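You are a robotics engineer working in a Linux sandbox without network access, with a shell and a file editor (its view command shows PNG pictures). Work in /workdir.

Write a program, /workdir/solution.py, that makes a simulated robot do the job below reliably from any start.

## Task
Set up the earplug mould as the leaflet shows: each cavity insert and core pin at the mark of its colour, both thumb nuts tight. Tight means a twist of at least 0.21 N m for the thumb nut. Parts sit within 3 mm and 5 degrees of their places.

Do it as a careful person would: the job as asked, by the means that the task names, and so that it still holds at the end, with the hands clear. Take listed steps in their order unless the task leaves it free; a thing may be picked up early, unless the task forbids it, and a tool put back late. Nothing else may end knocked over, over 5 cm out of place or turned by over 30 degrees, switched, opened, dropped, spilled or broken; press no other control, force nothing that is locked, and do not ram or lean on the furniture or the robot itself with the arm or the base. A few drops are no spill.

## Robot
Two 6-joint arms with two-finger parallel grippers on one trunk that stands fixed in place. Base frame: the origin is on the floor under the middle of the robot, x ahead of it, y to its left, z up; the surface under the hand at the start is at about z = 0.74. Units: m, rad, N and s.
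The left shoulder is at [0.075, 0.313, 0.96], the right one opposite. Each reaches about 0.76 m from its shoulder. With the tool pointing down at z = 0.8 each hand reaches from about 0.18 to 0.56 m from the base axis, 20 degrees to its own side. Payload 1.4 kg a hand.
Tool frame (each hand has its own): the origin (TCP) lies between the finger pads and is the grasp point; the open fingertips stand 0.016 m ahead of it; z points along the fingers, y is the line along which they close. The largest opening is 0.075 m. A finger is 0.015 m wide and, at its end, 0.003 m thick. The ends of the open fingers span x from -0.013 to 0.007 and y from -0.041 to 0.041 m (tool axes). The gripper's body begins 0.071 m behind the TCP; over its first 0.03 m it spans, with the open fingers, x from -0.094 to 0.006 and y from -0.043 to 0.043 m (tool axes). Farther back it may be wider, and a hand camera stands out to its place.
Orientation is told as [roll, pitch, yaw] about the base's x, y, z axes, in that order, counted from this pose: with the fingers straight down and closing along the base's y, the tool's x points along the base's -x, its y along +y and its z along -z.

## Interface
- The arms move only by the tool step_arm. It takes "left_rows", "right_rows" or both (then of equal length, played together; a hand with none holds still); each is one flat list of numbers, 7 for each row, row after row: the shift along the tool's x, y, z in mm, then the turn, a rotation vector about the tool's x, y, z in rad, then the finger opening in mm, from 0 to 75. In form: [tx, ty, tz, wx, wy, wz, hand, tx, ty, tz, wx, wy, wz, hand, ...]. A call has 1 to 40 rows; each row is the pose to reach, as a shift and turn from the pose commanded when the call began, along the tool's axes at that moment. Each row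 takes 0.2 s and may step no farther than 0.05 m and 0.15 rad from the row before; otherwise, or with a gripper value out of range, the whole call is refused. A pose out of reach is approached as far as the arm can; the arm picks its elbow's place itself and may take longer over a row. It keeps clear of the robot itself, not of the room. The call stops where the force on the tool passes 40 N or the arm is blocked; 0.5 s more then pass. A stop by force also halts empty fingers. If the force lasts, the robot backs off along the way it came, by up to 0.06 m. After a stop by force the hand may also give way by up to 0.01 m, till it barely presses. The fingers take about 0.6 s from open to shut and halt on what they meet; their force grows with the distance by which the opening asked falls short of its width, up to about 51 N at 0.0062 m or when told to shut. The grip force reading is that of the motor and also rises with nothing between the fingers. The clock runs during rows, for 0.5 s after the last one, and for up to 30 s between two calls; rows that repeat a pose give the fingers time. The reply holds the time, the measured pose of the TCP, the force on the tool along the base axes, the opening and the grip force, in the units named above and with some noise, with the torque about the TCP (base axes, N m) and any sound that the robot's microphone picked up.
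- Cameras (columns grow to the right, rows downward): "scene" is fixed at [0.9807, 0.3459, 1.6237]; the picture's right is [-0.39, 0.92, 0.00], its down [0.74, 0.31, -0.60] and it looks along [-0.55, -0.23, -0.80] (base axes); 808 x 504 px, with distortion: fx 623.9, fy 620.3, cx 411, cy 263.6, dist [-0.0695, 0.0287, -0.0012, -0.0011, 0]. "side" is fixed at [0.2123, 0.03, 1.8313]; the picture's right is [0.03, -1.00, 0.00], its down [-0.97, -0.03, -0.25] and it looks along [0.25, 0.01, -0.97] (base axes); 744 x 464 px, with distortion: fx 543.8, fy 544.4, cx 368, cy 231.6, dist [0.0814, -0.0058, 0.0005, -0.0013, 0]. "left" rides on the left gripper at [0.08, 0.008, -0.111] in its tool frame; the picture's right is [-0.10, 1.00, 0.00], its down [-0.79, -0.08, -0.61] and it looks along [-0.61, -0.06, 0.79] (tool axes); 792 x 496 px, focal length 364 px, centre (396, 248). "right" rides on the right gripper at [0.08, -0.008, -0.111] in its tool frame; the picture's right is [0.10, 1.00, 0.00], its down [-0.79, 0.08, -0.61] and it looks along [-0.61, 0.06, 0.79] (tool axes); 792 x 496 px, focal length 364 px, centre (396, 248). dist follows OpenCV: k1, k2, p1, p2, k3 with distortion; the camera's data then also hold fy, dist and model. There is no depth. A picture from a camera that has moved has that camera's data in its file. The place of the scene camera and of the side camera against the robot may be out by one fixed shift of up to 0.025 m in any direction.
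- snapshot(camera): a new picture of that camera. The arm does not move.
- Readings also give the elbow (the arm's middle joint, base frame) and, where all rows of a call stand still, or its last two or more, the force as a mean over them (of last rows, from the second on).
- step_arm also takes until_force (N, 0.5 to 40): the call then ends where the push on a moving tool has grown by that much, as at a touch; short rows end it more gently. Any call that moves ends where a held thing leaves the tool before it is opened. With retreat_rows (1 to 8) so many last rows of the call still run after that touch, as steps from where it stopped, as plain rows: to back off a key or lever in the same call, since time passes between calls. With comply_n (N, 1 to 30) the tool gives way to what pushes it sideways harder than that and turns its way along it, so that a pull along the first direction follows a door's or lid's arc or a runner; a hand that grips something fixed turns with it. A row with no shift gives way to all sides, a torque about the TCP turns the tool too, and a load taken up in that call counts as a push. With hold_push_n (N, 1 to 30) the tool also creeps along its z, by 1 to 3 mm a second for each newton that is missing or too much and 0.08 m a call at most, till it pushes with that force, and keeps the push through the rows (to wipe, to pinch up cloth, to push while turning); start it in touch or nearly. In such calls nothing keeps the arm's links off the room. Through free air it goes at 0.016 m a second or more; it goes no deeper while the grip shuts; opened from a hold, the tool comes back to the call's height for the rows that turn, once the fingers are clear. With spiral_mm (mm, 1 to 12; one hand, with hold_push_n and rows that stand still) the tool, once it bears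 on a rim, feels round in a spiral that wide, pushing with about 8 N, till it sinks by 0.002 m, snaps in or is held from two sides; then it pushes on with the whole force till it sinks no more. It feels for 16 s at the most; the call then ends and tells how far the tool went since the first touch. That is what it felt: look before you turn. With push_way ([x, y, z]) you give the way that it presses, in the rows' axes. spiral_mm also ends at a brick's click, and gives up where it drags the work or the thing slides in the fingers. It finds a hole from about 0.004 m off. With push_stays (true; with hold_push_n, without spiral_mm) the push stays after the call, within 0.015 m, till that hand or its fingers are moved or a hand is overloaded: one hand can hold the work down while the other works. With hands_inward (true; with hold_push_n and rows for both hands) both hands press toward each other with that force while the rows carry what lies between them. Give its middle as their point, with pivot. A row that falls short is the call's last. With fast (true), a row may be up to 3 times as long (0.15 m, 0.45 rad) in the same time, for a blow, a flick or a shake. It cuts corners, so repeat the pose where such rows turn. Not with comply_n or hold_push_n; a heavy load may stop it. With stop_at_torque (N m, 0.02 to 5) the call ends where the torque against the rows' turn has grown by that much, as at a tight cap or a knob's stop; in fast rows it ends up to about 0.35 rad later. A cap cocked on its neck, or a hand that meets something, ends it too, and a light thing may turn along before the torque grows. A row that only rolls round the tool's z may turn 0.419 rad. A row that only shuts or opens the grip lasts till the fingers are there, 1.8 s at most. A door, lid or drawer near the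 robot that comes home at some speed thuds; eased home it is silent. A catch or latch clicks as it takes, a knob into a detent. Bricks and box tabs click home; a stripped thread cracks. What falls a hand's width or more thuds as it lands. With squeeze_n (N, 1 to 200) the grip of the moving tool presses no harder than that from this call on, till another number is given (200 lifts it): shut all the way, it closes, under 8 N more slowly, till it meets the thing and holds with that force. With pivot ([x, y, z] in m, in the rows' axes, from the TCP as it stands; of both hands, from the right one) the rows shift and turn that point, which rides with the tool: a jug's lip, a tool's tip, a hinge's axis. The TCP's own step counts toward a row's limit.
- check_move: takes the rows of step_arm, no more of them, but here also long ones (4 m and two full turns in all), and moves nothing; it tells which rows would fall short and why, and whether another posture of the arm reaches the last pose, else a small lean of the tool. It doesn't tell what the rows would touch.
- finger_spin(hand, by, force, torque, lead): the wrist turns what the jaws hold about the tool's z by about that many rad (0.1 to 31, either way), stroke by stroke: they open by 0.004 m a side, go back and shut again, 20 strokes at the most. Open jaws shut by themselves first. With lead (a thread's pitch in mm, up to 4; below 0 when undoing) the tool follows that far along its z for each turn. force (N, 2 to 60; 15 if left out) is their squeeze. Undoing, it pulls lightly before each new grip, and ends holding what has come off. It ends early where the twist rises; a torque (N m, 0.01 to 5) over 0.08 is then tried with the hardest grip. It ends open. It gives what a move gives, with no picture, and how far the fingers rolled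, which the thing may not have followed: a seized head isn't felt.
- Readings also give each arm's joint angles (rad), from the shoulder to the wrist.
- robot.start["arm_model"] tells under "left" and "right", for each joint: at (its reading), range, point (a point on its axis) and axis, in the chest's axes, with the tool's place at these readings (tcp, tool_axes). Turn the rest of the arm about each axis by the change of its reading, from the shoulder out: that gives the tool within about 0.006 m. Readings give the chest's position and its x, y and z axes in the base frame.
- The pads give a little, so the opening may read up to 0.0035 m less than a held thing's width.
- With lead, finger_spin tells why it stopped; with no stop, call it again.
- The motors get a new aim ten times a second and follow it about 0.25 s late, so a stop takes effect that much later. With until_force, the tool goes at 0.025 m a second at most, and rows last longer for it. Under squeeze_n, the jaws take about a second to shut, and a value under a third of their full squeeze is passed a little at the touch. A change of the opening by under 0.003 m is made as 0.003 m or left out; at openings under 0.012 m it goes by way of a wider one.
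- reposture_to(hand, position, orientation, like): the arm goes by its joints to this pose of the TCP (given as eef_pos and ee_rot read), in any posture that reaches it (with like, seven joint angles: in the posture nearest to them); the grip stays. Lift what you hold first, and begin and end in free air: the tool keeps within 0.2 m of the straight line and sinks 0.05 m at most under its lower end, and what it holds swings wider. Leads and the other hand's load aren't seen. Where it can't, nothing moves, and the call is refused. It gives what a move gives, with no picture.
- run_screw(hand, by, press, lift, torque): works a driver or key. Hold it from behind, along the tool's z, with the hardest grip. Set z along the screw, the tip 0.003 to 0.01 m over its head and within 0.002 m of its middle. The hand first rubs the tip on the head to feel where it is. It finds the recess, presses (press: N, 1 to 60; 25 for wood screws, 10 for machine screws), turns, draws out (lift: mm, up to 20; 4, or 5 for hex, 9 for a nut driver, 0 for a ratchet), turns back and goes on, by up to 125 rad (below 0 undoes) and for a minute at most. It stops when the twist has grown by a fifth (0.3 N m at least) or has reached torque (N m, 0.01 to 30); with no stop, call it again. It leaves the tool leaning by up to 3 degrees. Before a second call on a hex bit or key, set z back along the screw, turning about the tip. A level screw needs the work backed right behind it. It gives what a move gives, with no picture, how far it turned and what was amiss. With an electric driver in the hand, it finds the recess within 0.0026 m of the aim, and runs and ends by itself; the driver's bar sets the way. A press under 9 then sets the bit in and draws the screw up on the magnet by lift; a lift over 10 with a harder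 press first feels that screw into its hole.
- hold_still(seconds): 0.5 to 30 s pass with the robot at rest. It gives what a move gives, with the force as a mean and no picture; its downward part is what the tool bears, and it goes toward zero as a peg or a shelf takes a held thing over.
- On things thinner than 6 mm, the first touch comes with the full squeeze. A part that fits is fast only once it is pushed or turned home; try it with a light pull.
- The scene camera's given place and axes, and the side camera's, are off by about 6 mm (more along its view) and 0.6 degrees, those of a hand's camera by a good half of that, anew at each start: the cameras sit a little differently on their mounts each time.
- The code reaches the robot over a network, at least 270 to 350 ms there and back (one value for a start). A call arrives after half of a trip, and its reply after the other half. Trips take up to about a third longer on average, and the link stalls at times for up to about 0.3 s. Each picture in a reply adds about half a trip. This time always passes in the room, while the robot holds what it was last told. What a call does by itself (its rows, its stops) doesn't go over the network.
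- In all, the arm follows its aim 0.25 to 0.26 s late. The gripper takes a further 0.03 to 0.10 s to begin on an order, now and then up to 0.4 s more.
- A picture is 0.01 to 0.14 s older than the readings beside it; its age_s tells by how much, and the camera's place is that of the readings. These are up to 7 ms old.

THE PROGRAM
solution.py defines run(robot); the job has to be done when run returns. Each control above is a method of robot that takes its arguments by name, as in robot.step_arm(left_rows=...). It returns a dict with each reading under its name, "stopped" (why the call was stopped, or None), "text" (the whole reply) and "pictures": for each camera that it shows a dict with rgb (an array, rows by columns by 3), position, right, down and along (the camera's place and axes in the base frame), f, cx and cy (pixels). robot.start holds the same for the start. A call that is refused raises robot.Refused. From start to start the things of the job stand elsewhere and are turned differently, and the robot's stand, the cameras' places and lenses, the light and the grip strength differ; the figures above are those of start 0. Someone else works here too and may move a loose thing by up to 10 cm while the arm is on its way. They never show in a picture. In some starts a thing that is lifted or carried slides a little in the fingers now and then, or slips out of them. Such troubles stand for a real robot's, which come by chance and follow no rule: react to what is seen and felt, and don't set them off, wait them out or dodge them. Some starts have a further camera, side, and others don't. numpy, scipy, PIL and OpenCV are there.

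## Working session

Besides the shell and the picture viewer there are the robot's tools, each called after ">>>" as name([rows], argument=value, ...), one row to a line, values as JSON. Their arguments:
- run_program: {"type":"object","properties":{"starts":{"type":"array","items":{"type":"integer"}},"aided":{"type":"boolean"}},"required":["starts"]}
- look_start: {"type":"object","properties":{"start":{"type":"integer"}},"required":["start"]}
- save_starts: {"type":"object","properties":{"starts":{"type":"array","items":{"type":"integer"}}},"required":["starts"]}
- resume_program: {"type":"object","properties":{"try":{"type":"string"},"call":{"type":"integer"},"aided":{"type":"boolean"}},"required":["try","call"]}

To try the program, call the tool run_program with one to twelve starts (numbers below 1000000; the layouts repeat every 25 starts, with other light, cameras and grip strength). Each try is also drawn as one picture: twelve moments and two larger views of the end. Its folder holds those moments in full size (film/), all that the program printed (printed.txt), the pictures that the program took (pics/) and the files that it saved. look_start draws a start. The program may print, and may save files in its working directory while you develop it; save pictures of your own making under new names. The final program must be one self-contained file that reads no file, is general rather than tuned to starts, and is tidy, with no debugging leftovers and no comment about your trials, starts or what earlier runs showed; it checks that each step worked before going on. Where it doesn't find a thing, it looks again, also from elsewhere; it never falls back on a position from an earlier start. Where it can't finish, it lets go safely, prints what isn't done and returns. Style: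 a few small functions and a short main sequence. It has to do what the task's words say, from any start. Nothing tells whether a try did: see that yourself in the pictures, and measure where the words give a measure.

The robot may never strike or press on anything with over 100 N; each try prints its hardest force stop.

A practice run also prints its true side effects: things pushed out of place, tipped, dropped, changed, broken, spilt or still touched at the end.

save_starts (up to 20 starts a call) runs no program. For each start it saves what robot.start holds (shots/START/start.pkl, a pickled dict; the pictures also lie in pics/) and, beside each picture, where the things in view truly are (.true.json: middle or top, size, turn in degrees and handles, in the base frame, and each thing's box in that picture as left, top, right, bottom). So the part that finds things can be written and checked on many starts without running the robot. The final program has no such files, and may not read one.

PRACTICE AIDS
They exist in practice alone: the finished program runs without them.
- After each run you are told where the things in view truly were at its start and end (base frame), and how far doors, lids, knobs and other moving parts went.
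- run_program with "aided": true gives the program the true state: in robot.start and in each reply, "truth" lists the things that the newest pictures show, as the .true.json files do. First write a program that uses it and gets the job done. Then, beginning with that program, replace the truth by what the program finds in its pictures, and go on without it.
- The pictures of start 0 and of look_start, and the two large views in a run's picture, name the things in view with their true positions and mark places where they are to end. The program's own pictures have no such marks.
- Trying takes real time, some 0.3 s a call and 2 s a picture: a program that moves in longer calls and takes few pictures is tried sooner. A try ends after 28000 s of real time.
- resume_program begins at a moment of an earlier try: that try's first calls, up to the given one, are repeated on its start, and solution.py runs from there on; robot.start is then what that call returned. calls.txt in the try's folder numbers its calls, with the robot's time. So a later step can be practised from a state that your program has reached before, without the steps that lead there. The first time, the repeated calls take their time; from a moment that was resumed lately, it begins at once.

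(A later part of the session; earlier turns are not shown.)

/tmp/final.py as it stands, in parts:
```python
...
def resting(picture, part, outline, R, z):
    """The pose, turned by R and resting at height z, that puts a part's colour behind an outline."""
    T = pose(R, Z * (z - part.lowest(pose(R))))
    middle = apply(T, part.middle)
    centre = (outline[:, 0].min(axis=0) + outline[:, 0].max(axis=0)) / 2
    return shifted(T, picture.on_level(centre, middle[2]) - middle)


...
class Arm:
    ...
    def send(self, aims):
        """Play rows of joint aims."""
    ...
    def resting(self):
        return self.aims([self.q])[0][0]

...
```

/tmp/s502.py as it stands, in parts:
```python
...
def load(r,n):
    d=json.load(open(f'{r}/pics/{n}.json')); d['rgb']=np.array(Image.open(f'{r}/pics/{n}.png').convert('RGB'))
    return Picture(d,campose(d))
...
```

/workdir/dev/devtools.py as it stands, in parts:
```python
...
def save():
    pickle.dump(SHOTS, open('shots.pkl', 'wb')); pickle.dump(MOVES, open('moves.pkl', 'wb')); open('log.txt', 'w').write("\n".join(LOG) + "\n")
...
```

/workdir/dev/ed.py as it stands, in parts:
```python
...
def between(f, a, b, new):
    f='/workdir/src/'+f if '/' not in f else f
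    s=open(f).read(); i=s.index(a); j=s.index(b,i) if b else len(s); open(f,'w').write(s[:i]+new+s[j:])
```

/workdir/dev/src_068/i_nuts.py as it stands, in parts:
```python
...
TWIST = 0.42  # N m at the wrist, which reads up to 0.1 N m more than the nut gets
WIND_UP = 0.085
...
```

```bash
cd /workdir && cp dev/final_068.py solution.py; python3 - <<'EOF'
import glob,re,numpy as np
seqs=[]
for f in sorted(glob.glob('/workdir/runs/05[3-9]*/log.txt')+glob.glob('/workdir/runs/06*/log.txt')):
    cur=[]
    for l in open(f):
        m=re.search(r'tighten (-?[\d.]+) (-?[\d.]+)',l)
        if m: cur.append((float(m.group(1)),float(m.group(2))))
        elif cur: seqs.append((f.split('/')[3],cur)); cur=[]
def ok(s): return len(s)>=3 and all(t>0.42 and d<21.25 for d,t in s[-3:])
print(len(seqs),'accepted',sum(ok(s) for _,s in seqs),'ran on',sum(s[-1][1]<0.15 for _,s in seqs))
print('lengths of accepted',np.bincount([len(s) for _,s in seqs if ok(s)]))
for r,s in seqs:
    if not ok(s) and s[-1][1]>=0.15: print(r,' '.join(f'{d:.0f}/{t:.2f}' for d,t in s))
a=np.array([x for _,s in seqs for x in s if x[1]>0.15])
for lo,hi in ((-5,5),(5,10),(10,15),(15,21),(21,30),(30,45),(45,90)):
    b=a[(a[:,0]>=lo)&(a[:,0]<hi),1]
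    if len(b): print(lo,hi,len(b),b.mean().round(3),b.std().round(3))
EOF
```

```text
146 accepted 76 ran on 44
lengths of accepted [ 0  0  0 14 10  7  6 10 13 11  5]
053_start62 39/0.29 36/0.33 27/0.41 24/0.37 24/0.46 22/0.44 21/0.42 18/0.41 17/0.44 18/0.51
053_start62 35/0.39 35/0.36 41/0.33 46/0.24 45/0.22 36/0.31 33/0.38 24/0.40 20/0.51 15/0.51
053_start63 42/0.27 33/0.32 29/0.33 24/0.37 20/0.37 21/0.40 21/0.45 14/0.41 14/0.45 12/0.43
053_start63 42/0.26 41/0.26 50/0.15 41/0.26 28/0.35 28/0.32 33/0.27 19/0.40 13/0.47 16/0.49
053_start64 41/0.18 39/0.18 33/0.25 34/0.22 29/0.27 24/0.32 22/0.30 24/0.32 20/0.38 16/0.38
053_start65 48/0.19 45/0.22 40/0.23 39/0.27 35/0.31 31/0.33 28/0.37 24/0.35 22/0.37 16/0.42
053_start66 44/0.18 44/0.19 41/0.21 37/0.23 34/0.23 31/0.22 27/0.25 27/0.35 25/0.30 20/0.35
053_start69 49/0.17 46/0.21 44/0.24 43/0.26 36/0.33 32/0.32 30/0.33 26/0.36 24/0.41 19/0.45
054_start79 34/0.32 33/0.31 28/0.33 26/0.39 24/0.40 19/0.41 15/0.44 14/0.45 12/0.42 10/0.42
054_start83 46/0.19 42/0.23 41/0.21 36/0.24 36/0.31 29/0.34 28/0.34 23/0.36 22/0.40 16/0.45
054_start90 44/0.20 39/0.24 38/0.27 34/0.32 31/0.34 30/0.37 24/0.40 19/0.42 19/0.40 15/0.46
054_start91 46/0.19 37/0.19 40/0.22 32/0.27 35/0.29 28/0.31 25/0.37 23/0.38 22/0.40 20/0.38
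054_start91 44/0.16 45/0.16 39/0.21 33/0.26 33/0.29 33/0.31 28/0.31 25/0.35 28/0.36 19/0.37
054_start91 28/0.47 27/0.40 33/0.38 32/0.38 32/0.31 33/0.24 38/0.23 42/0.20 35/0.24 28/0.33
054_start92 42/0.18 41/0.26 36/0.24 33/0.27 32/0.29 23/0.32 27/0.36 22/0.40 21/0.44 19/0.48
055_start104 50/0.21 44/0.20 34/0.30 34/0.29 31/0.33 31/0.37 31/0.32 23/0.42 19/0.41 18/0.48
055_start115 52/0.17 46/0.17 42/0.22 43/0.28 32/0.26 33/0.31 27/0.32 27/0.35 24/0.41 23/0.45
055_start115 49/0.21 41/0.22 35/0.26 33/0.28 29/0.31 28/0.34 23/0.35 23/0.40 21/0.39 16/0.43
057_start101 48/0.23 41/0.26 33/0.27 33/0.32 30/0.40 22/0.43 22/0.43 16/0.42 17/0.47 16/0.55
057_start102 53/0.16 50/0.20 49/0.24 49/0.26 42/0.32 35/0.34 28/0.33 30/0.39 27/0.41 21/0.43
057_start103 45/0.27 35/0.34 34/0.28 31/0.34 26/0.37 29/0.39 26/0.46 23/0.47 19/0.49 18/0.53
057_start105 47/0.22 40/0.17 40/0.22 38/0.29 34/0.31 29/0.36 23/0.36 21/0.38 18/0.40 16/0.43
057_start106 47/0.15 46/0.21 41/0.23 42/0.24 40/0.28 38/0.31 29/0.28 33/0.36 31/0.41 25/0.42
057_start110 35/0.31 27/0.33 27/0.34 22/0.37 22/0.39 20/0.42 16/0.39 16/0.42 14/0.47 13/0.47
057_start113 39/0.20 36/0.23 33/0.29 32/0.31 29/0.31 29/0.38 26/0.40 26/0.43 17/0.48 16/0.45
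069_start502 47/0.20 42/0.21 44/0.28 40/0.29 33/0.31 29/0.35 27/0.39 23/0.46 24/0.45 19/0.48
5 10 11 0.512 0.048
10 15 88 0.484 0.042
15 21 207 0.462 0.044
21 30 217 0.395 0.051
30 45 188 0.295 0.057
45 90 25 0.201 0.027
```

```bash
cd /workdir && python3 - <<'EOF'
exec(open('/workdir/dev/ed.py').read())
between('i_nuts.py', "    borne = []\n", "        if len(borne) == 3:", """    borne, wind_up = [], WIND_UP
    for _ in range(12):
        before = arm.q[5]
        arm.send([arm.resting() + wind_up * np.eye(6)[5]] * 3)
        twist, holds = arm.reply[arm.side + "_wrist_torque"][2], arm.q[5] - before < wind_up / 4
        log("   tighten", round((arm.q[5] - before) * 1000, 1), twist, wind_up)
        borne = borne + [twist] if holds and twist > TWIST else []
        if holds and not borne:
            wind_up += 0.005
""")
EOF
python3 dev/final.py && diff solution.py dev/final_068.py; cp solution.py dev/final_071.py; rm -rf dev/src_071; cp -r src dev/src_071
```

```text
unused local sunk depth
1680 lines
445,446c445
<         marks, holes = fit.share(COLOURS), fit.share(["hole", "edge"])
<         sound = (min(marks, holes) > 0.55 and marks + holes > 1.33 and fit.agrees.sum() > 60
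---
>         sound = (fit.share(COLOURS) > 0.68 and fit.share(["hole", "edge"]) > 0.55 and fit.agrees.sum() > 60
1595,1596c1594,1595
<     borne, wind_up = [], WIND_UP
<     for _ in range(12):
---
>     borne = []
>     for _ in range(10):
1598,1602c1597,1599
<         arm.send([arm.resting() + wind_up * np.eye(6)[5]] * 3)
<         twist, holds = arm.reply[arm.side + "_wrist_torque"][2], arm.q[5] - before < wind_up / 4
<         borne = borne + [twist] if holds and twist > TWIST else []
<         if holds and not borne:
<             wind_up += 0.005
---
>         arm.send([arm.resting() + WIND_UP * np.eye(6)[5]] * 3)
>         twist = arm.reply[arm.side + "_wrist_torque"][2]
>         borne = borne + [twist] if twist > TWIST and arm.q[5] - before < WIND_UP / 4 else []
```

>>> run_program(starts=[602,614,616,617,618,619,623,624,621,611])

```text
start 602: the program ran to its end; ended at 1906 s after 934 calls; force stops 0; side effects: none; picture: runs/071_start602/film.png
truly, at the start (base frame, m): mould bolster middle [0.542, -0.019, 0.773], turned -12.0 degrees; cavity insert middle [0.448, 0.207, 0.758], turned -92.0 degrees; core pin middle [0.568, 0.186, 0.764], turned -92.0 degrees; cavity insert middle [0.452, 0.303, 0.758], turned -92.0 degrees; core pin middle [0.523, 0.188, 0.764], turned -92.0 degrees; cavity insert middle [0.446, 0.159, 0.758], turned -92.0 degrees; core pin middle [0.571, 0.266, 0.764], turned -92.0 degrees; cavity insert middle [0.45, 0.255, 0.758], turned -92.0 degrees; core pin middle [0.526, 0.268, 0.764], turned -92.0 degrees; mould lid plate middle [0.568, -0.242, 0.761], turned -91.0 degrees; filling nozzle middle [0.468, -0.24, 0.76], turned -91.0 degrees; thumb nut middle [0.47, -0.179, 0.752], turned -91.0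 degrees; thumb nut middle [0.479, -0.36, 0.75], turned -159.0 degrees; plate tray middle [0.518, -0.24, 0.748], turned -91.0 degrees; insert tray middle [0.504, 0.229, 0.754], turned -92.0 degrees
truly, at the end (base frame, m): mould bolster middle [0.282, 0.013, 0.773], turned 93.0 degrees; cavity insert middle [0.287, -0.036, 0.768], turned -144.0 degrees; core pin middle [0.286, -0.036, 0.788], turned -165.0 degrees; cavity insert middle [0.285, -0.003, 0.768], turned -165.0 degrees; core pin middle [0.286, -0.003, 0.788], turned -151.0 degrees; cavity insert middle [0.283, 0.029, 0.768], turned -162.0 degrees; core pin middle [0.283, 0.028, 0.788], turned -37.0 degrees; cavity insert middle [0.282, 0.061, 0.768], turned 159.0 degrees; core pin middle [0.282, 0.061, 0.788], turned -33.0 degrees; mould lid plate middle [0.278, 0.012, 0.787], turned 93.0 degrees; filling nozzle middle [0.262, 0.011, 0.798], turned 20.0 degrees; thumb nut middle [0.282, -0.075, 0.8], turned -106.0 degrees; thumb nut middle [0.274, 0.1, 0.8], turned -131.0 degrees; plate tray middle [0.518, -0.24, 0.748], turned -91.0 degrees; insert tray middle [0.504, 0.229, 0.754], turned -92.0 degrees
thumb nut tight: the wrist reads 0.48 N m
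thumb nut tight: the wrist reads 0.46 N m
the mould is set up

start 614: the program ran to its end; ended at 1966 s after 988 calls; force stops 0; side effects: none; picture: runs/071_start614/film.png
truly, at the start (base frame, m): mould bolster middle [0.556, 0.039, 0.773], turned 168.0 degrees; cavity insert middle [0.449, 0.288, 0.758], turned -90.0 degrees; core pin middle [0.569, 0.272, 0.764], turned -90.0 degrees; cavity insert middle [0.45, 0.384, 0.758], turned -90.0 degrees; core pin middle [0.524, 0.272, 0.764], turned -90.0 degrees; cavity insert middle [0.449, 0.24, 0.758], turned -90.0 degrees; core pin middle [0.57, 0.352, 0.764], turned -90.0 degrees; cavity insert middle [0.45, 0.336, 0.758], turned -90.0 degrees; core pin middle [0.525, 0.352, 0.764], turned -90.0 degrees; mould lid plate middle [0.567, -0.151, 0.761], turned -89.0 degrees; filling nozzle middle [0.467, -0.153, 0.76], turned -89.0 degrees; thumb nut middle [0.465, -0.093, 0.752], turned -89.0 degrees; thumb nut middle [0.383, -0.296, 0.748], turned -172.0 degrees; plate tray middle [0.517, -0.152, 0.748], turned -89.0 degrees; insert tray middle [0.504, 0.312, 0.754], turned -90.0 degrees
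truly, at the end (base frame, m): mould bolster middle [0.283, -0.054, 0.773], turned 94.0 degrees; cavity insert middle [0.289, -0.102, 0.768], turned -108.0 degrees; core pin middle [0.289, -0.102, 0.788], turned 124.0 degrees; cavity insert middle [0.286, -0.07, 0.768], turned -172.0 degrees; core pin middle [0.287, -0.07, 0.788], turned 164.0 degrees; cavity insert middle [0.284, -0.038, 0.768], turned -167.0 degrees; core pin middle [0.284, -0.038, 0.788], turned -166.0 degrees; cavity insert middle [0.282, -0.006, 0.768], turned 178.0 degrees; core pin middle [0.281, -0.006, 0.788], turned 106.0 degrees; mould lid plate middle [0.279, -0.055, 0.787], turned 94.0 degrees; filling nozzle middle [0.262, -0.055, 0.798], turned -5.0 degrees; thumb nut middle [0.273, 0.033, 0.8], turned -96.0 degrees; thumb nut middle [0.286, -0.142, 0.8], turned -163.0 degrees; insert tray middle [0.504, 0.312, 0.754], turned -90.0 degrees; plate tray middle [0.517, -0.152, 0.748], turned -89.0 degrees
trouble: the left arm fell short
trouble: the fingers missed the thumb nut
thumb nut tight: the wrist reads 0.47 N m
thumb nut tight: the wrist reads 0.48 N m
the mould is set up

start 616: the program ran to its end; ended at 1993 s after 976 calls; force stops 0; side effects: none; picture: runs/071_start616/film.png
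truly, at the start (base frame, m): mould bolster middle [0.547, 0.083, 0.773], turned -60.0 degrees; cavity insert middle [0.449, 0.312, 0.758], turned -93.0 degrees; core pin middle [0.567, 0.289, 0.764], turned -93.0 degrees; cavity insert middle [0.454, 0.407, 0.758], turned -93.0 degrees; core pin middle [0.523, 0.291, 0.764], turned -93.0 degrees; cavity insert middle [0.446, 0.264, 0.758], turned -93.0 degrees; core pin middle [0.572, 0.369, 0.764], turned -93.0 degrees; cavity insert middle [0.451, 0.359, 0.758], turned -93.0 degrees; core pin middle [0.527, 0.371, 0.764], turned -93.0 degrees; mould lid plate middle [0.57, -0.165, 0.761], turned -90.0 degrees; filling nozzle middle [0.47, -0.165, 0.76], turned -90.0 degrees; thumb nut middle [0.47, -0.105, 0.752], turned -90.0 degrees; thumb nut middle [0.451, -0.322, 0.748], turned -14.0 degrees; plate tray middle [0.52, -0.165, 0.748], turned -90.0 degrees; insert tray middle [0.505, 0.332, 0.754], turned -93.0 degrees
truly, at the end (base frame, m): mould bolster middle [0.298, -0.044, 0.773], turned -86.0 degrees; cavity insert middle [0.292, 0.003, 0.768], turned -139.0 degrees; core pin middle [0.292, 0.003, 0.788], turned 134.0 degrees; cavity insert middle [0.295, -0.029, 0.768], turned 166.0 degrees; core pin middle [0.295, -0.028, 0.788], turned 152.0 degrees; cavity insert middle [0.297, -0.061, 0.768], turned -145.0 degrees; core pin middle [0.298, -0.061, 0.788], turned -169.0 degrees; cavity insert middle [0.3, -0.092, 0.768], turned -172.0 degrees; core pin middle [0.3, -0.092, 0.788], turned -151.0 degrees; mould lid plate middle [0.302, -0.044, 0.787], turned -86.0 degrees; filling nozzle middle [0.319, -0.043, 0.798], turned -163.0 degrees; thumb nut middle [0.308, -0.132, 0.8], turned -99.0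 degrees; thumb nut middle [0.295, 0.044, 0.8], turned 0.0 degrees; insert tray middle [0.505, 0.332, 0.754], turned -93.0 degrees; plate tray middle [0.52, -0.165, 0.748], turned -90.0 degrees
thumb nut tight: the wrist reads 0.51 N m
thumb nut tight: the wrist reads 0.45 N m
the mould is set up

start 617: the program ran to its end; ended at 1950 s after 981 calls; force stops 0; side effects: none; picture: runs/071_start617/film.png
truly, at the start (base frame, m): mould bolster middle [0.526, 0.044, 0.773], turned 144.0 degrees; cavity insert middle [0.465, 0.261, 0.758], turned -90.0 degrees; core pin middle [0.585, 0.245, 0.764], turned -90.0 degrees; cavity insert middle [0.465, 0.357, 0.758], turned -90.0 degrees; core pin middle [0.54, 0.245, 0.764], turned -90.0 degrees; cavity insert middle [0.465, 0.213, 0.758], turned -90.0 degrees; core pin middle [0.585, 0.325, 0.764], turned -90.0 degrees; cavity insert middle [0.465, 0.309, 0.758], turned -90.0 degrees; core pin middle [0.54, 0.325, 0.764], turned -90.0 degrees; mould lid plate middle [0.52, -0.185, 0.761], turned -86.0 degrees; filling nozzle middle [0.42, -0.191, 0.76], turned -86.0 degrees; thumb nut middle [0.416, -0.131, 0.752], turned -86.0 degrees; thumb nut middle [0.424, -0.311, 0.75], turned 70.0 degrees; plate tray middle [0.47, -0.188, 0.748], turned -87.0 degrees; insert tray middle [0.52, 0.285, 0.754], turned -90.0 degrees
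truly, at the end (base frame, m): mould bolster middle [0.296, -0.059, 0.773], turned 96.0 degrees; cavity insert middle [0.304, -0.106, 0.768], turned 115.0 degrees; core pin middle [0.304, -0.106, 0.788], turned 157.0 degrees; cavity insert middle [0.3, -0.074, 0.768], turned 171.0 degrees; core pin middle [0.3, -0.074, 0.788], turned 159.0 degrees; cavity insert middle [0.296, -0.043, 0.768], turned -143.0 degrees; core pin middle [0.297, -0.043, 0.788], turned -160.0 degrees; cavity insert middle [0.293, -0.011, 0.768], turned -176.0 degrees; core pin middle [0.293, -0.011, 0.788], turned 112.0 degrees; mould lid plate middle [0.292, -0.06, 0.787], turned 96.0 degrees; filling nozzle middle [0.276, -0.061, 0.798], turned -44.0 degrees; thumb nut middle [0.302, -0.147, 0.8], turned -101.0 degrees; thumb nut middle [0.282, 0.028, 0.8], turned 83.0 degrees; insert tray middle [0.52, 0.285, 0.754], turned -90.0 degrees; plate tray middle [0.47, -0.188, 0.748], turned -87.0 degrees
thumb nut tight: the wrist reads 0.48 N m
thumb nut tight: the wrist reads 0.52 N m
the mould is set up

start 618: the program ran to its end; ended at 1953 s after 948 calls; force stops 0; side effects: none; picture: runs/071_start618/film.png
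truly, at the start (base frame, m): mould bolster middle [0.506, 0.028, 0.773], turned -179.0 degrees; cavity insert middle [0.457, 0.251, 0.758], turned -94.0 degrees; core pin middle [0.576, 0.227, 0.764], turned -94.0 degrees; cavity insert middle [0.464, 0.347, 0.758], turned -94.0 degrees; core pin middle [0.531, 0.23, 0.764], turned -94.0 degrees; cavity insert middle [0.454, 0.203, 0.758], turned -94.0 degrees; core pin middle [0.581, 0.307, 0.764], turned -94.0 degrees; cavity insert middle [0.461, 0.299, 0.758], turned -94.0 degrees; core pin middle [0.537, 0.31, 0.764], turned -94.0 degrees; mould lid plate middle [0.532, -0.19, 0.761], turned -90.0 degrees; filling nozzle middle [0.432, -0.19, 0.76], turned -90.0 degrees; thumb nut middle [0.432, -0.13, 0.752], turned -90.0 degrees; thumb nut middle [0.485, -0.369, 0.748], turned -22.0 degrees; plate tray middle [0.482, -0.19, 0.748], turned -90.0 degrees; insert tray middle [0.514, 0.271, 0.754], turned -94.0 degrees
truly, at the end (base frame, m): mould bolster middle [0.286, -0.056, 0.773], turned -87.0 degrees; cavity insert middle [0.282, -0.009, 0.768], turned -120.0 degrees; core pin middle [0.282, -0.009, 0.788], turned -177.0 degrees; cavity insert middle [0.284, -0.04, 0.768], turned 160.0 degrees; core pin middle [0.284, -0.041, 0.788], turned -172.0 degrees; cavity insert middle [0.285, -0.073, 0.768], turned -160.0 degrees; core pin middle [0.285, -0.072, 0.788], turned -166.0 degrees; cavity insert middle [0.286, -0.105, 0.768], turned -156.0 degrees; core pin middle [0.287, -0.105, 0.788], turned -158.0 degrees; mould lid plate middle [0.29, -0.056, 0.787], turned -87.0 degrees; filling nozzle middle [0.308, -0.055, 0.798], turned -160.0 degrees; thumb nut middle [0.286, 0.032, 0.8], turned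 -115.0 degrees; thumb nut middle [0.294, -0.144, 0.8], turned -6.0 degrees; insert tray middle [0.514, 0.271, 0.754], turned -94.0 degrees; plate tray middle [0.482, -0.19, 0.748], turned -90.0 degrees
thumb nut tight: the wrist reads 0.52 N m
thumb nut tight: the wrist reads 0.47 N m
the mould is set up

start 619: the program ran to its end; ended at 1916 s after 974 calls; force stops 0; side effects: none; picture: runs/071_start619/film.png
truly, at the start (base frame, m): mould bolster middle [0.549, 0.036, 0.773], turned 3.0 degrees; cavity insert middle [0.459, 0.326, 0.758], turned -96.0 degrees; core pin middle [0.577, 0.298, 0.764], turned -96.0 degrees; cavity insert middle [0.469, 0.421, 0.758], turned -96.0 degrees; core pin middle [0.532, 0.302, 0.764], turned -96.0 degrees; cavity insert middle [0.454, 0.278, 0.758], turned -96.0 degrees; core pin middle [0.585, 0.377, 0.764], turned -96.0 degrees; cavity insert middle [0.464, 0.374, 0.758], turned -96.0 degrees; core pin middle [0.54, 0.382, 0.764], turned -96.0 degrees; mould lid plate middle [0.57, -0.165, 0.761], turned -90.0 degrees; filling nozzle middle [0.47, -0.165, 0.76], turned -90.0 degrees; thumb nut middle [0.47, -0.105, 0.752], turned -90.0 degrees; thumb nut middle [0.485, -0.326, 0.748], turned -43.0 degrees; plate tray middle [0.52, -0.165, 0.748], turned -90.0 degrees; insert tray middle [0.516, 0.344, 0.754], turned -96.0 degrees
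truly, at the end (base frame, m): mould bolster middle [0.293, -0.062, 0.773], turned 91.0 degrees; cavity insert middle [0.296, -0.11, 0.768], turned -70.0 degrees; core pin middle [0.296, -0.11, 0.788], turned -168.0 degrees; cavity insert middle [0.295, -0.078, 0.768], turned 179.0 degrees; core pin middle [0.296, -0.078, 0.788], turned -147.0 degrees; cavity insert middle [0.295, -0.046, 0.768], turned 151.0 degrees; core pin middle [0.295, -0.046, 0.788], turned 110.0 degrees; cavity insert middle [0.295, -0.014, 0.768], turned 139.0 degrees; core pin middle [0.295, -0.014, 0.788], turned 162.0 degrees; mould lid plate middle [0.289, -0.062, 0.787], turned 91.0 degrees; filling nozzle middle [0.272, -0.062, 0.798], turned 21.0 degrees; thumb nut middle [0.288, 0.026, 0.8], turned -85.0 degrees; thumb nut middle [0.291, -0.15, 0.8], turned -57.0 degrees; insert tray middle [0.516, 0.344, 0.754], turned -96.0 degrees; plate tray middle [0.52, -0.165, 0.748], turned -90.0 degrees
thumb nut tight: the wrist reads 0.49 N m
trouble: the right arm stopped in row 11 (right hand): the held thing left the tool; the commanded pose is now the measured one
thumb nut tight: the wrist reads 0.53 N m
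the mould is set up

start 623: the program ran to its end; ended at 1884 s after 921 calls; force stops 0; side effects: none; picture: runs/071_start623/film.png
truly, at the start (base frame, m): mould bolster middle [0.54, 0.124, 0.773], turned 7.0 degrees; cavity insert middle [0.502, 0.281, 0.758], turned -88.0 degrees; core pin middle [0.623, 0.269, 0.764], turned -88.0 degrees; cavity insert middle [0.499, 0.377, 0.758], turned -88.0 degrees; core pin middle [0.578, 0.267, 0.764], turned -88.0 degrees; cavity insert middle [0.504, 0.233, 0.758], turned -88.0 degrees; core pin middle [0.62, 0.349, 0.764], turned -88.0 degrees; cavity insert middle [0.501, 0.329, 0.758], turned -88.0 degrees; core pin middle [0.575, 0.347, 0.764], turned -88.0 degrees; mould lid plate middle [0.617, -0.159, 0.761], turned -87.0 degrees; filling nozzle middle [0.517, -0.165, 0.76], turned -87.0 degrees; thumb nut middle [0.514, -0.105, 0.752], turned -87.0 degrees; thumb nut middle [0.528, -0.251, 0.752], turned -15.0 degrees; plate tray middle [0.567, -0.162, 0.748], turned -87.0 degrees; insert tray middle [0.557, 0.307, 0.754], turned -88.0 degrees
truly, at the end (base frame, m): mould bolster middle [0.31, -0.052, 0.773], turned 95.0 degrees; cavity insert middle [0.316, -0.099, 0.768], turned -83.0 degrees; core pin middle [0.316, -0.1, 0.788], turned 170.0 degrees; cavity insert middle [0.313, -0.068, 0.768], turned -174.0 degrees; core pin middle [0.314, -0.068, 0.788], turned -140.0 degrees; cavity insert middle [0.31, -0.035, 0.768], turned 175.0 degrees; core pin middle [0.311, -0.035, 0.788], turned 113.0 degrees; cavity insert middle [0.308, -0.003, 0.768], turned 166.0 degrees; core pin middle [0.308, -0.004, 0.788], turned 174.0 degrees; mould lid plate middle [0.306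, -0.052, 0.787], turned 95.0 degrees; filling nozzle middle [0.29, -0.054, 0.798], turned 23.0 degrees; thumb nut middle [0.299, 0.036, 0.8], turned -83.0 degrees; thumb nut middle [0.313, -0.14, 0.8], turned -34.0 degrees; insert tray middle [0.557, 0.307, 0.754], turned -88.0 degrees; plate tray middle [0.567, -0.162, 0.748], turned -87.0 degrees
thumb nut tight: the wrist reads 0.48 N m
thumb nut tight: the wrist reads 0.47 N m
the mould is set up

start 624: the program ran to its end; ended at 1878 s after 950 calls; force stops 0; side effects: none; picture: runs/071_start624/film.png
truly, at the start (base frame, m): mould bolster middle [0.491, 0.08, 0.773], turned -150.0 degrees; cavity insert middle [0.461, 0.297, 0.758], turned -91.0 degrees; core pin middle [0.581, 0.279, 0.764], turned -91.0 degrees; cavity insert middle [0.463, 0.393, 0.758], turned -91.0 degrees; core pin middle [0.536, 0.28, 0.764], turned -91.0 degrees; cavity insert middle [0.46, 0.249, 0.758], turned -91.0 degrees; core pin middle [0.582, 0.359, 0.764], turned -91.0 degrees; cavity insert middle [0.462, 0.345, 0.758], turned -91.0 degrees; core pin middle [0.537, 0.36, 0.764], turned -91.0 degrees; mould lid plate middle [0.564, -0.14, 0.761], turned -81.0 degrees; filling nozzle middle [0.465, -0.155, 0.76], turned -81.0 degrees; thumb nut middle [0.456, -0.095, 0.752], turned -81.0 degrees; thumb nut middle [0.487, -0.311, 0.748], turned -103.0 degrees; plate tray middle [0.514, -0.147, 0.748], turned -81.0 degrees; insert tray middle [0.516, 0.32, 0.754], turned -91.0 degrees
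truly, at the end (base frame, m): mould bolster middle [0.298, -0.045, 0.773], turned -88.0 degrees; cavity insert middle [0.294, 0.002, 0.768], turned -137.0 degrees; core pin middle [0.294, 0.002, 0.788], turned 138.0 degrees; cavity insert middle [0.295, -0.03, 0.768], turned -170.0 degrees; core pin middle [0.295, -0.03, 0.788], turned -174.0 degrees; cavity insert middle [0.297, -0.062, 0.768], turned -141.0 degrees; core pin middle [0.296, -0.062, 0.788], turned 133.0 degrees; cavity insert middle [0.298, -0.094, 0.768], turned -159.0 degrees; core pin middle [0.297, -0.093, 0.788], turned -159.0 degrees; mould lid plate middle [0.302, -0.045, 0.787], turned -88.0 degrees; filling nozzle middle [0.319, -0.044, 0.798], turned -158.0 degrees; thumb nut middle [0.305, -0.133, 0.8], turned -98.0 degrees; thumb nut middle [0.298, 0.043, 0.8], turned -117.0 degrees; insert tray middle [0.516, 0.32, 0.754], turned -91.0 degrees; plate tray middle [0.514, -0.147, 0.748], turned -81.0 degrees
thumb nut tight: the wrist reads 0.51 N m
thumb nut tight: the wrist reads 0.52 N m
the mould is set up

start 621: the program ran to its end; ended at 1067 s after 532 calls; force stops 5, the hardest at 46 N; side effects: none; picture: runs/071_start621/film.png
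truly, at the start (base frame, m): mould bolster middle [0.498, 0.105, 0.773], turned 37.0 degrees; cavity insert middle [0.449, 0.308, 0.758], turned -90.0 degrees; core pin middle [0.569, 0.293, 0.764], turned -90.0 degrees; cavity insert middle [0.448, 0.404, 0.758], turned -90.0 degrees; core pin middle [0.524, 0.292, 0.764], turned -90.0 degrees; cavity insert middle [0.449, 0.26, 0.758], turned -90.0 degrees; core pin middle [0.569, 0.373, 0.764], turned -90.0 degrees; cavity insert middle [0.449, 0.356, 0.758], turned -90.0 degrees; core pin middle [0.524, 0.372, 0.764], turned -90.0 degrees; mould lid plate middle [0.561, -0.159, 0.761], turned -85.0 degrees; filling nozzle middle [0.461, -0.167, 0.76], turned -85.0 degrees; thumb nut middle [0.457, -0.107, 0.752], turned -85.0 degrees; thumb nut middle [0.452, -0.239, 0.752], turned -50.0 degrees; plate tray middle [0.511, -0.163, 0.748], turned -85.0 degrees; insert tray middle [0.504, 0.332, 0.754], turned -90.0 degrees
truly, at the end (base frame, m): mould bolster middle [0.288, -0.056, 0.773], turned 97.0 degrees; cavity insert middle [0.296, -0.104, 0.768], turned -120.0 degrees; core pin middle [0.569, 0.293, 0.764], turned -90.0 degrees; cavity insert middle [0.292, -0.072, 0.768], turned -172.0 degrees; core pin middle [0.524, 0.292, 0.764], turned -90.0 degrees; cavity insert middle [0.288, -0.04, 0.768], turned -179.0 degrees; core pin middle [0.569, 0.373, 0.764], turned -90.0 degrees; cavity insert middle [0.284, -0.008, 0.768], turned -150.0 degrees; core pin middle [0.524, 0.372, 0.764], turned -90.0 degrees; mould lid plate middle [0.285, -0.057, 0.787], turned 97.0 degrees; filling nozzle middle [0.461, -0.167, 0.76], turned -85.0 degrees; thumb nut middle [0.457, -0.107, 0.752], turned -85.0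 degrees; thumb nut middle [0.295, -0.144, 0.808], turned -46.0 degrees; insert tray middle [0.504, 0.332, 0.754], turned -90.0 degrees; plate tray middle [0.511, -0.163, 0.748], turned -85.0 degrees
trouble: the thumb nut does not come tight
trouble: the right arm stopped in row 4 (right hand): the force on the tool passed its limit at 43 N (the readings are from after the stop); the commanded pose is now the measured one
trouble: the right arm stopped in row 21 (right hand): the force on the tool passed its limit at 40 N (the readings are from after the stop); the commanded pose is now the measured one
trouble: the right arm stopped in row 4 (right hand): the force on the tool passed its limit at 46 N (the readings are from after the stop); the commanded pose is now the measured one
trouble: the right arm stopped in row 15 (right hand): the force on the tool passed its limit at 40 N (the readings are from after the stop); the commanded pose is now the measured one
trouble: the right arm stopped in row 24 (right hand): the force on the tool passed its limit at 40 N (the readings are from after the stop); the commanded pose is now the measured one
not done: first thumb nut, second thumb nut, green pin, blue pin, red pin, purple pin, nozzle

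start 611: the program ran to its end; ended at 1903 s after 949 calls; force stops 0; side effects: none; picture: runs/071_start611/film.png
truly, at the start (base frame, m): mould bolster middle [0.56, 0.091, 0.773], turned -174.0 degrees; cavity insert middle [0.453, 0.268, 0.758], turned -91.0 degrees; core pin middle [0.572, 0.25, 0.764], turned -91.0 degrees; cavity insert middle [0.455, 0.364, 0.758], turned -91.0 degrees; core pin middle [0.527, 0.251, 0.764], turned -91.0 degrees; cavity insert middle [0.452, 0.221, 0.758], turned -91.0 degrees; core pin middle [0.574, 0.33, 0.764], turned -91.0 degrees; cavity insert middle [0.454, 0.316, 0.758], turned -91.0 degrees; core pin middle [0.529, 0.331, 0.764], turned -91.0 degrees; mould lid plate middle [0.55, -0.217, 0.761], turned -94.0 degrees; filling nozzle middle [0.45, -0.21, 0.76], turned -94.0 degrees; thumb nut middle [0.454, -0.15, 0.752], turned -94.0 degrees; thumb nut middle [0.421, -0.255, 0.752], turned -155.0 degrees; plate tray middle [0.5, -0.213, 0.748], turned -94.0 degrees; insert tray middle [0.508, 0.291, 0.754], turned -91.0 degrees
truly, at the end (base frame, m): mould bolster middle [0.304, -0.054, 0.773], turned -84.0 degrees; cavity insert middle [0.297, -0.006, 0.768], turned -172.0 degrees; core pin middle [0.298, -0.006, 0.788], turned 179.0 degrees; cavity insert middle [0.3, -0.038, 0.768], turned 174.0 degrees; core pin middle [0.301, -0.038, 0.788], turned -170.0 degrees; cavity insert middle [0.304, -0.07, 0.768], turned 163.0 degrees; core pin middle [0.304, -0.07, 0.788], turned 127.0 degrees; cavity insert middle [0.307, -0.102, 0.768], turned 157.0 degrees; core pin middle [0.308, -0.102, 0.788], turned -165.0 degrees; mould lid plate middle [0.309, -0.053, 0.787], turned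 -84.0 degrees; filling nozzle middle [0.326, -0.051, 0.798], turned -103.0 degrees; thumb nut middle [0.299, 0.034, 0.8], turned -116.0 degrees; thumb nut middle [0.317, -0.141, 0.8], turned -151.0 degrees; insert tray middle [0.508, 0.291, 0.754], turned -91.0 degrees; plate tray middle [0.5, -0.214, 0.748], turned -94.0 degrees
thumb nut tight: the wrist reads 0.48 N m
thumb nut tight: the wrist reads 0.48 N m
the mould is set up
```

```bash
cd /workdir && cmp solution.py dev/final_071.py; python3 - <<'EOF'
import glob
r='/workdir/runs/071_start621'
calls=[l.split() for l in open(r+'/calls.txt')]
t=0; out=[]
for c in calls:
    if int(c[0])>=262: out.append(f"{c[0]}:{float(c[1])-t:.1f}"+{'snapshot':'S','reposture_to':'R'}.get(c[-1],''))
    t=float(c[1])
print(' '.join(out))
EOF
```

```text
262:0.3S 263:1.8 264:1.8 265:3.3 266:0.3S 267:6.5 268:5.4 269:0.3S 270:4.6 271:0.4S 272:6.3 273:0.4S 274:2.3 275:0.3S 276:2.1 277:1.6 278:1.6 279:1.7 280:0.3S 281:3.6 282:0.3S 283:9.1 284:2.5 285:0.3S 286:3.5 287:0.4S 288:4.9 289:1.5 290:1.4 291:1.5 292:1.5 293:2.5 294:3.5 295:2.5 296:2.4 297:2.5 298:3.2 299:3.4 300:2.5 301:3.3 302:3.2 303:2.6 304:3.2 305:3.7 306:3.3 307:0.4S 308:5.0 309:1.4 310:1.5 311:1.5 312:1.5 313:2.4 314:3.3 315:2.5 316:2.4 317:2.5 318:3.2 319:3.3 320:2.4 321:3.3 322:3.3 323:2.4 324:3.3 325:3.7 326:3.5 327:0.3S 328:4.9 329:1.5 330:1.5 331:1.4 332:2.4 333:3.5 334:2.4 335:2.5 336:1.4 337:1.6 338:3.7 339:0.3S 340:6.6 341:0.3S 342:5.4 343:0.3S 344:2.5 345:0.3S 346:2.5 347:0.3S 348:2.5 349:0.3S 350:1.9 351:1.4 352:3.7 353:0.3S 354:4.7 355:0.4S 356:3.7 357:0.3S 358:2.9 359:0.4S 360:2.1 361:0.3S 362:1.7 363:1.5 364:1.4 365:1.5 366:1.4 367:2.5 368:0.3S 369:2.3 370:2.5 371:0.4S 372:1.8 373:1.5 374:3.2 375:0.3S 376:5.2 377:0.5S 378:2.5 379:2.1 380:0.3S 381:2.3 382:2.1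 383:0.3S 384:2.3 385:2.0 386:0.4S 387:2.3 388:2.0 389:0.3S 390:2.3 391:2.1 392:0.4S 393:2.3 394:2.1 395:0.3S 396:2.1 397:1.8 398:0.3S 399:2.4 400:2.1 401:0.3S 402:2.2 403:1.8 404:0.4S 405:2.0 406:1.9 407:0.3S 408:2.1 409:1.8 410:0.4S 411:2.1 412:1.9 413:0.3S 414:2.1 415:1.9 416:0.3S 417:2.6 418:1.8 419:0.4S 420:2.3 421:2.0 422:0.3S 423:2.3 424:2.1 425:0.4S 426:2.3 427:2.0 428:0.4S 429:2.3 430:2.0 431:0.4S 432:2.3 433:2.0 434:0.4S 435:2.3 436:2.1 437:0.3S 438:2.4 439:1.8 440:0.3S 441:2.3 442:2.0 443:0.4S 444:2.3 445:2.1 446:0.3S 447:2.3 448:2.1 449:1.4 450:2.1 451:1.6 452:1.0R 453:1.7 454:1.7 455:2.0 456:1.1R 457:4.4 458:0.4S 459:3.5 460:0.3S 461:1.0S 462:5.4 463:0.4S 464:1.8 465:1.4 466:1.7 467:1.6 468:1.0R 469:1.5 470:1.9 471:2.0 472:1.2R 473:4.6 474:0.4S 475:3.5 476:0.4S 477:0.9S 478:5.2 479:1.4 480:1.7 481:1.6 482:1.0R 483:1.5 484:1.6 485:2.1 486:1.1R 487:4.4 488:0.3S 489:4.4 490:0.3S 491:1.1S 492:5.8 493:0.4S 494:1.9 495:1.4 496:1.8 497:1.6 498:1.0R 499:1.5 500:1.6 501:2.1 502:1.2R 503:4.7 504:0.3S 505:4.2 506:0.4S 507:1.2S 508:4.0 509:1.4 510:1.5 511:1.6 512:1.1R 513:1.5 514:1.6 515:2.3 516:1.0R 517:4.5 518:0.4S 519:5.6 520:0.3S 521:1.3S 522:5.9 523:1.4 524:1.4 525:1.7 526:1.0R 527:1.5 528:1.7 529:2.1 530:1.0R 531:2.3 532:5.5
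```

```bash
cd /workdir && cat > dev/sheet.py <<'EOF'
import glob, sys, json
from PIL import Image, ImageDraw
r='/workdir/runs/'+sys.argv[1]; sel=[int(x) for x in sys.argv[2:]]
calls=[l.split() for l in open(r+'/calls.txt')]
snaps=[int(c[0]) for c in calls if c[-1]=='snapshot']
ps=sorted([p for p in glob.glob(r+'/pics/*.png') if not p.split('/')[-1].startswith('000')],key=lambda f:int(f.split('/')[-1].split('_')[0]))
m=dict(zip(snaps,ps)); W,H=400,250
sheet=Image.new('RGB',(W*4,H*((len(sel)+3)//4)))
for i,c in enumerate(sel):
    im=Image.open(m[c]).convert('RGB').resize((W,H),Image.LANCZOS).point(lambda v:min(255,int(v*1.4)))
    ImageDraw.Draw(im).text((4,4),f'{c}',fill='yellow'); sheet.paste(im,(W*(i%4),H*(i//4)))
    d=json.load(open(m[c][:-4]+'.json')); print(c,d['position'],d['along'])
sheet.save('/workdir/view/sheet.png')
EOF
python3 dev/sheet.py 071_start621 371 375 377 380 383 446 460 463; ls runs/071_start621/film
```

```text
371 [0.2302, -0.2033, 0.93] [0.488, 0.4039, -0.7737]
375 [0.2318, -0.202, 0.9714] [0.4941, 0.4096, -0.7668]
377 [0.3509, -0.2081, 0.9556] [-0.4298, 0.4163, -0.8012]
380 [0.3487, -0.211, 0.9437] [-0.4263, 0.4156, -0.8034]
383 [0.3491, -0.2111, 0.9436] [-0.4291, 0.4137, -0.8029]
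446 [0.3558, -0.2074, 0.9429] [-0.3906, 0.4458, -0.8055]
460 [0.206, -0.2252, 0.9627] [0.5879, 0.4286, -0.686]
463 [0.3515, -0.2085, 0.9459] [-0.4484, 0.3687, -0.8143]
00_0s.png
01_40s.png
02_86s.png
03_134s.png
04_193s.png
05_269s.png
06_337s.png
07_470s.png
08_647s.png
09_800s.png
10_934s.png
11_1067s.png
```

View /workdir/view/sheet.png

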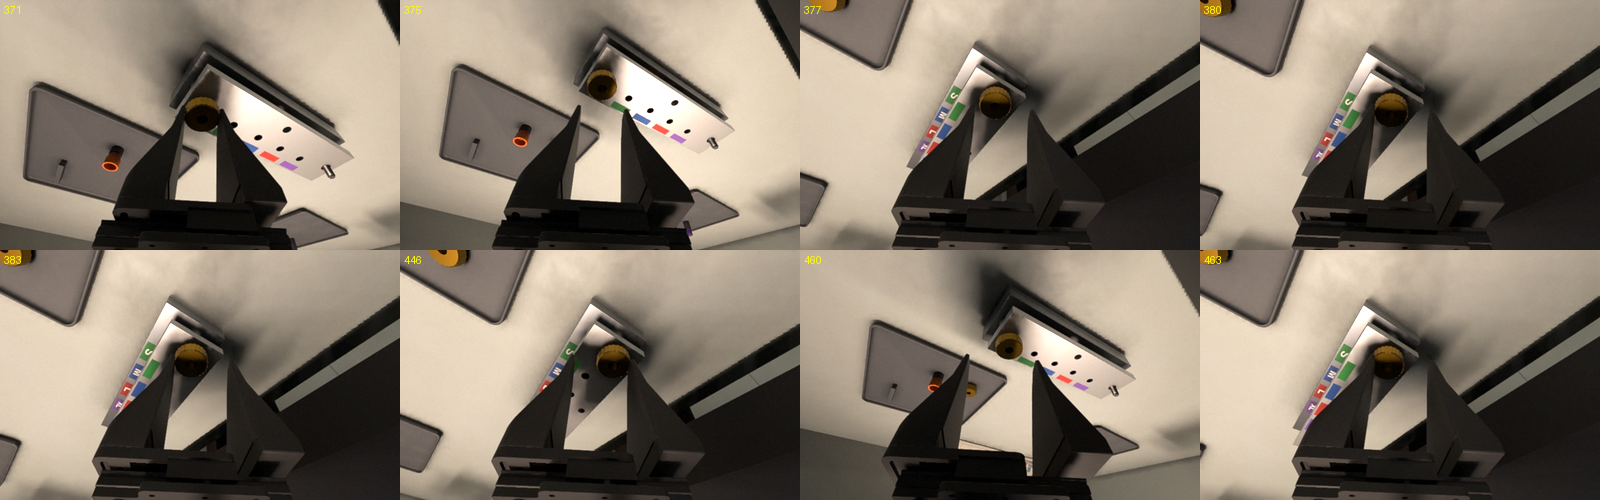

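```bash
cd /workdir && python3 - <<'EOF'
import glob
from PIL import Image, ImageDraw
r='/workdir/runs/071_start621'
calls=[l.split() for l in open(r+'/calls.txt')]
snaps=[int(c[0]) for c in calls if c[-1]=='snapshot']
ps=sorted([p for p in glob.glob(r+'/pics/*.png') if not p.split('/')[-1].startswith('000')],key=lambda f:int(f.split('/')[-1].split('_')[0]))
m=dict(zip(snaps,ps)); W,H=400,300
sel=[377,380,383,395,404,419,446,463]
sheet=Image.new('RGB',(W*4,H*2))
for i,c in enumerate(sel):
    im=Image.open(m[c]).convert('RGB').crop((300,130,500,280)).resize((W,H),Image.LANCZOS).point(lambda v:int(255*(v/255)**0.55))
    ImageDraw.Draw(im).text((4,4),f'{c}',fill='yellow'); sheet.paste(im,(W*(i%4),H*(i//4)))
sheet.save('/workdir/view/sheet.png')
EOF
cat > solution.py <<'EOF'
def run(robot):
    r = robot.start
    print([(k, v) for k, v in r.items() if k.startswith('right')])
    r = robot.step_arm(right_rows=[0, 0, 0, 0, 0, 0, 44] * 3)
    print(r['text'][r['text'].index('right_eef'):][:900])
    robot.snapshot(camera='scene')
EOF
```

```text
(no output)
```

View /workdir/view/sheet.png

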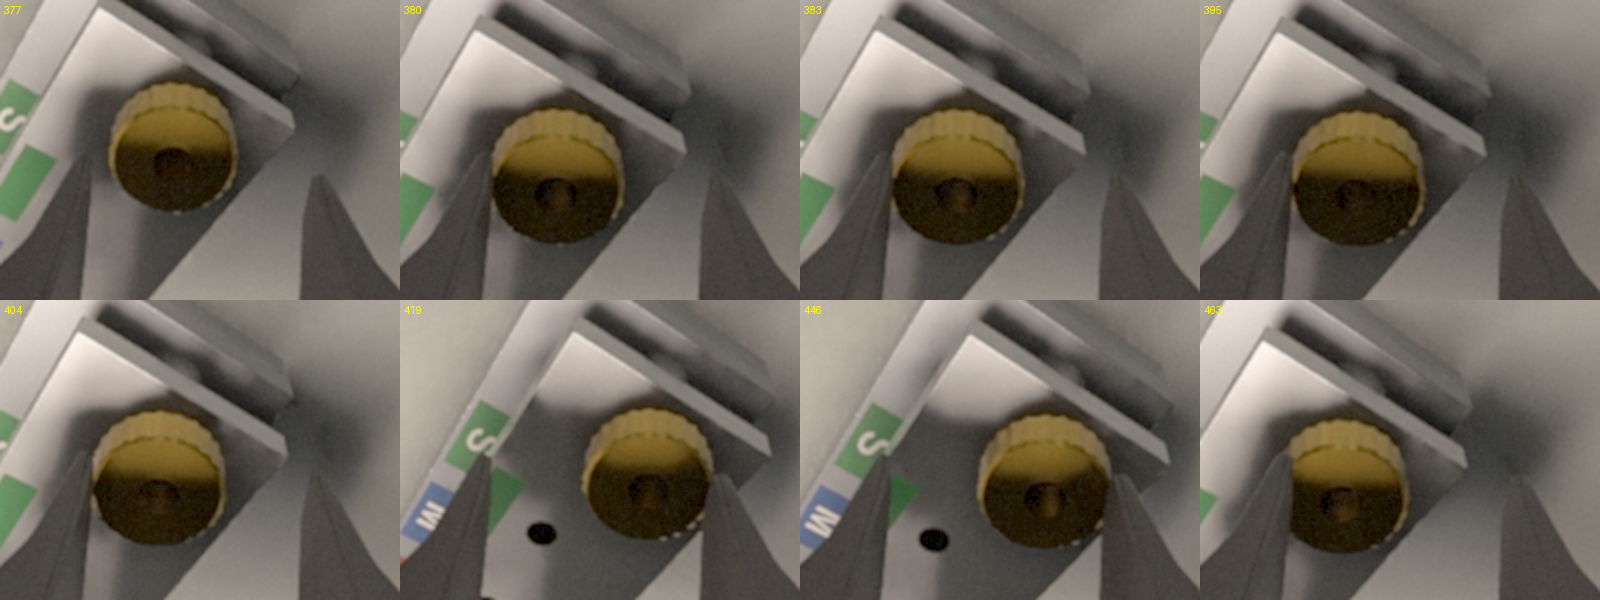

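>>> resume_program(try="071_start621", call=382)

```text
start 621: the program ran to its end; ended at 804 s after 2 calls; force stops 0; side effects: mould nut is still touched; picture: runs/072_start621/film.png
truly, at the start (base frame, m): mould bolster middle [0.498, 0.105, 0.773], turned 37.0 degrees; cavity insert middle [0.449, 0.308, 0.758], turned -90.0 degrees; core pin middle [0.569, 0.293, 0.764], turned -90.0 degrees; cavity insert middle [0.448, 0.404, 0.758], turned -90.0 degrees; core pin middle [0.524, 0.292, 0.764], turned -90.0 degrees; cavity insert middle [0.449, 0.26, 0.758], turned -90.0 degrees; core pin middle [0.569, 0.373, 0.764], turned -90.0 degrees; cavity insert middle [0.449, 0.356, 0.758], turned -90.0 degrees; core pin middle [0.524, 0.372, 0.764], turned -90.0 degrees; mould lid plate middle [0.561, -0.159, 0.761], turned -85.0 degrees; filling nozzle middle [0.461, -0.167, 0.76], turned -85.0 degrees; thumb nut middle [0.457, -0.107, 0.752], turned -85.0 degrees; thumb nut middle [0.452, -0.239, 0.752], turned -50.0 degrees; plate tray middle [0.511, -0.163, 0.748], turned -85.0 degrees; insert tray middle [0.504, 0.332, 0.754], turned -90.0 degrees
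truly, at the end (base frame, m): mould bolster middle [0.288, -0.056, 0.773], turned 97.0 degrees; cavity insert middle [0.296, -0.104, 0.768], turned -120.0 degrees; core pin middle [0.569, 0.293, 0.764], turned -90.0 degrees; cavity insert middle [0.291, -0.072, 0.768], turned -172.0 degrees; core pin middle [0.524, 0.292, 0.764], turned -90.0 degrees; cavity insert middle [0.288, -0.04, 0.768], turned -179.0 degrees; core pin middle [0.569, 0.373, 0.764], turned -90.0 degrees; cavity insert middle [0.284, -0.008, 0.768], turned -150.0 degrees; core pin middle [0.524, 0.372, 0.764], turned -90.0 degrees; mould lid plate middle [0.284, -0.057, 0.787], turned 97.0 degrees; filling nozzle middle [0.461, -0.167, 0.76], turned -85.0 degrees; thumb nut middle [0.457, -0.107, 0.752], turned -85.0 degrees; thumb nut middle [0.294, -0.144, 0.808], turned -26.0 degrees; plate tray middle [0.511, -0.163, 0.748], turned -85.0 degrees; insert tray middle [0.504, 0.332, 0.754], turned -90.0 degrees
[('right_eef_pos', [0.2933, -0.156, 0.8312]), ('right_ee_rot', [0.051, 0.028, 2.204]), ('right_ft_force', [-8.2, 0.0, 21.1]), ('right_mean force', [-7.62, 0.69, 20.38]), ('right_wrist_torque', [0.34, -0.26, 0.05]), ('right_finger_gap', 0.0433), ('right_grasp_force', 0.1), ('right_joint angles', [0.728, 0.236, 0.0, 2.196, 0.763, 1.593, -1.475]), ('right_elbow', [0.121, -0.2461, 1.2171]), ("right joints allow a turn about the tool's z of", [3.84, -0.524])]
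right_eef_pos: [0.2934, -0.156, 0.8312]
right_ee_rot: [0.051, 0.028, 2.204]
right_ft_force: [-7.5, 0.4, 20.9]
right_mean force: [-8.23, 0.37, 20.95]
right_wrist_torque: [0.44, -0.3, 0.02]
right_finger_gap: 0.0433
right_grasp_force: 0.1
right_joint angles: [0.728, 0.236, 0.0, 2.196, 0.763, 1.593, -1.475]
right_elbow: [0.121, -0.2461, 1.2171]
right joints allow a turn about the tool's z of: [3.84, -0.524]
chest position: [-0.0003, 0.0002, 0.96]
chest axes: [[1.0, 0.0, 0.0004], [0.0, 1.0, -0.0001], [-0.0004, 0.0001, 1.0]]
```

```bash
cd /workdir && cp dev/final_071.py solution.py
```

```text
(no output)
```

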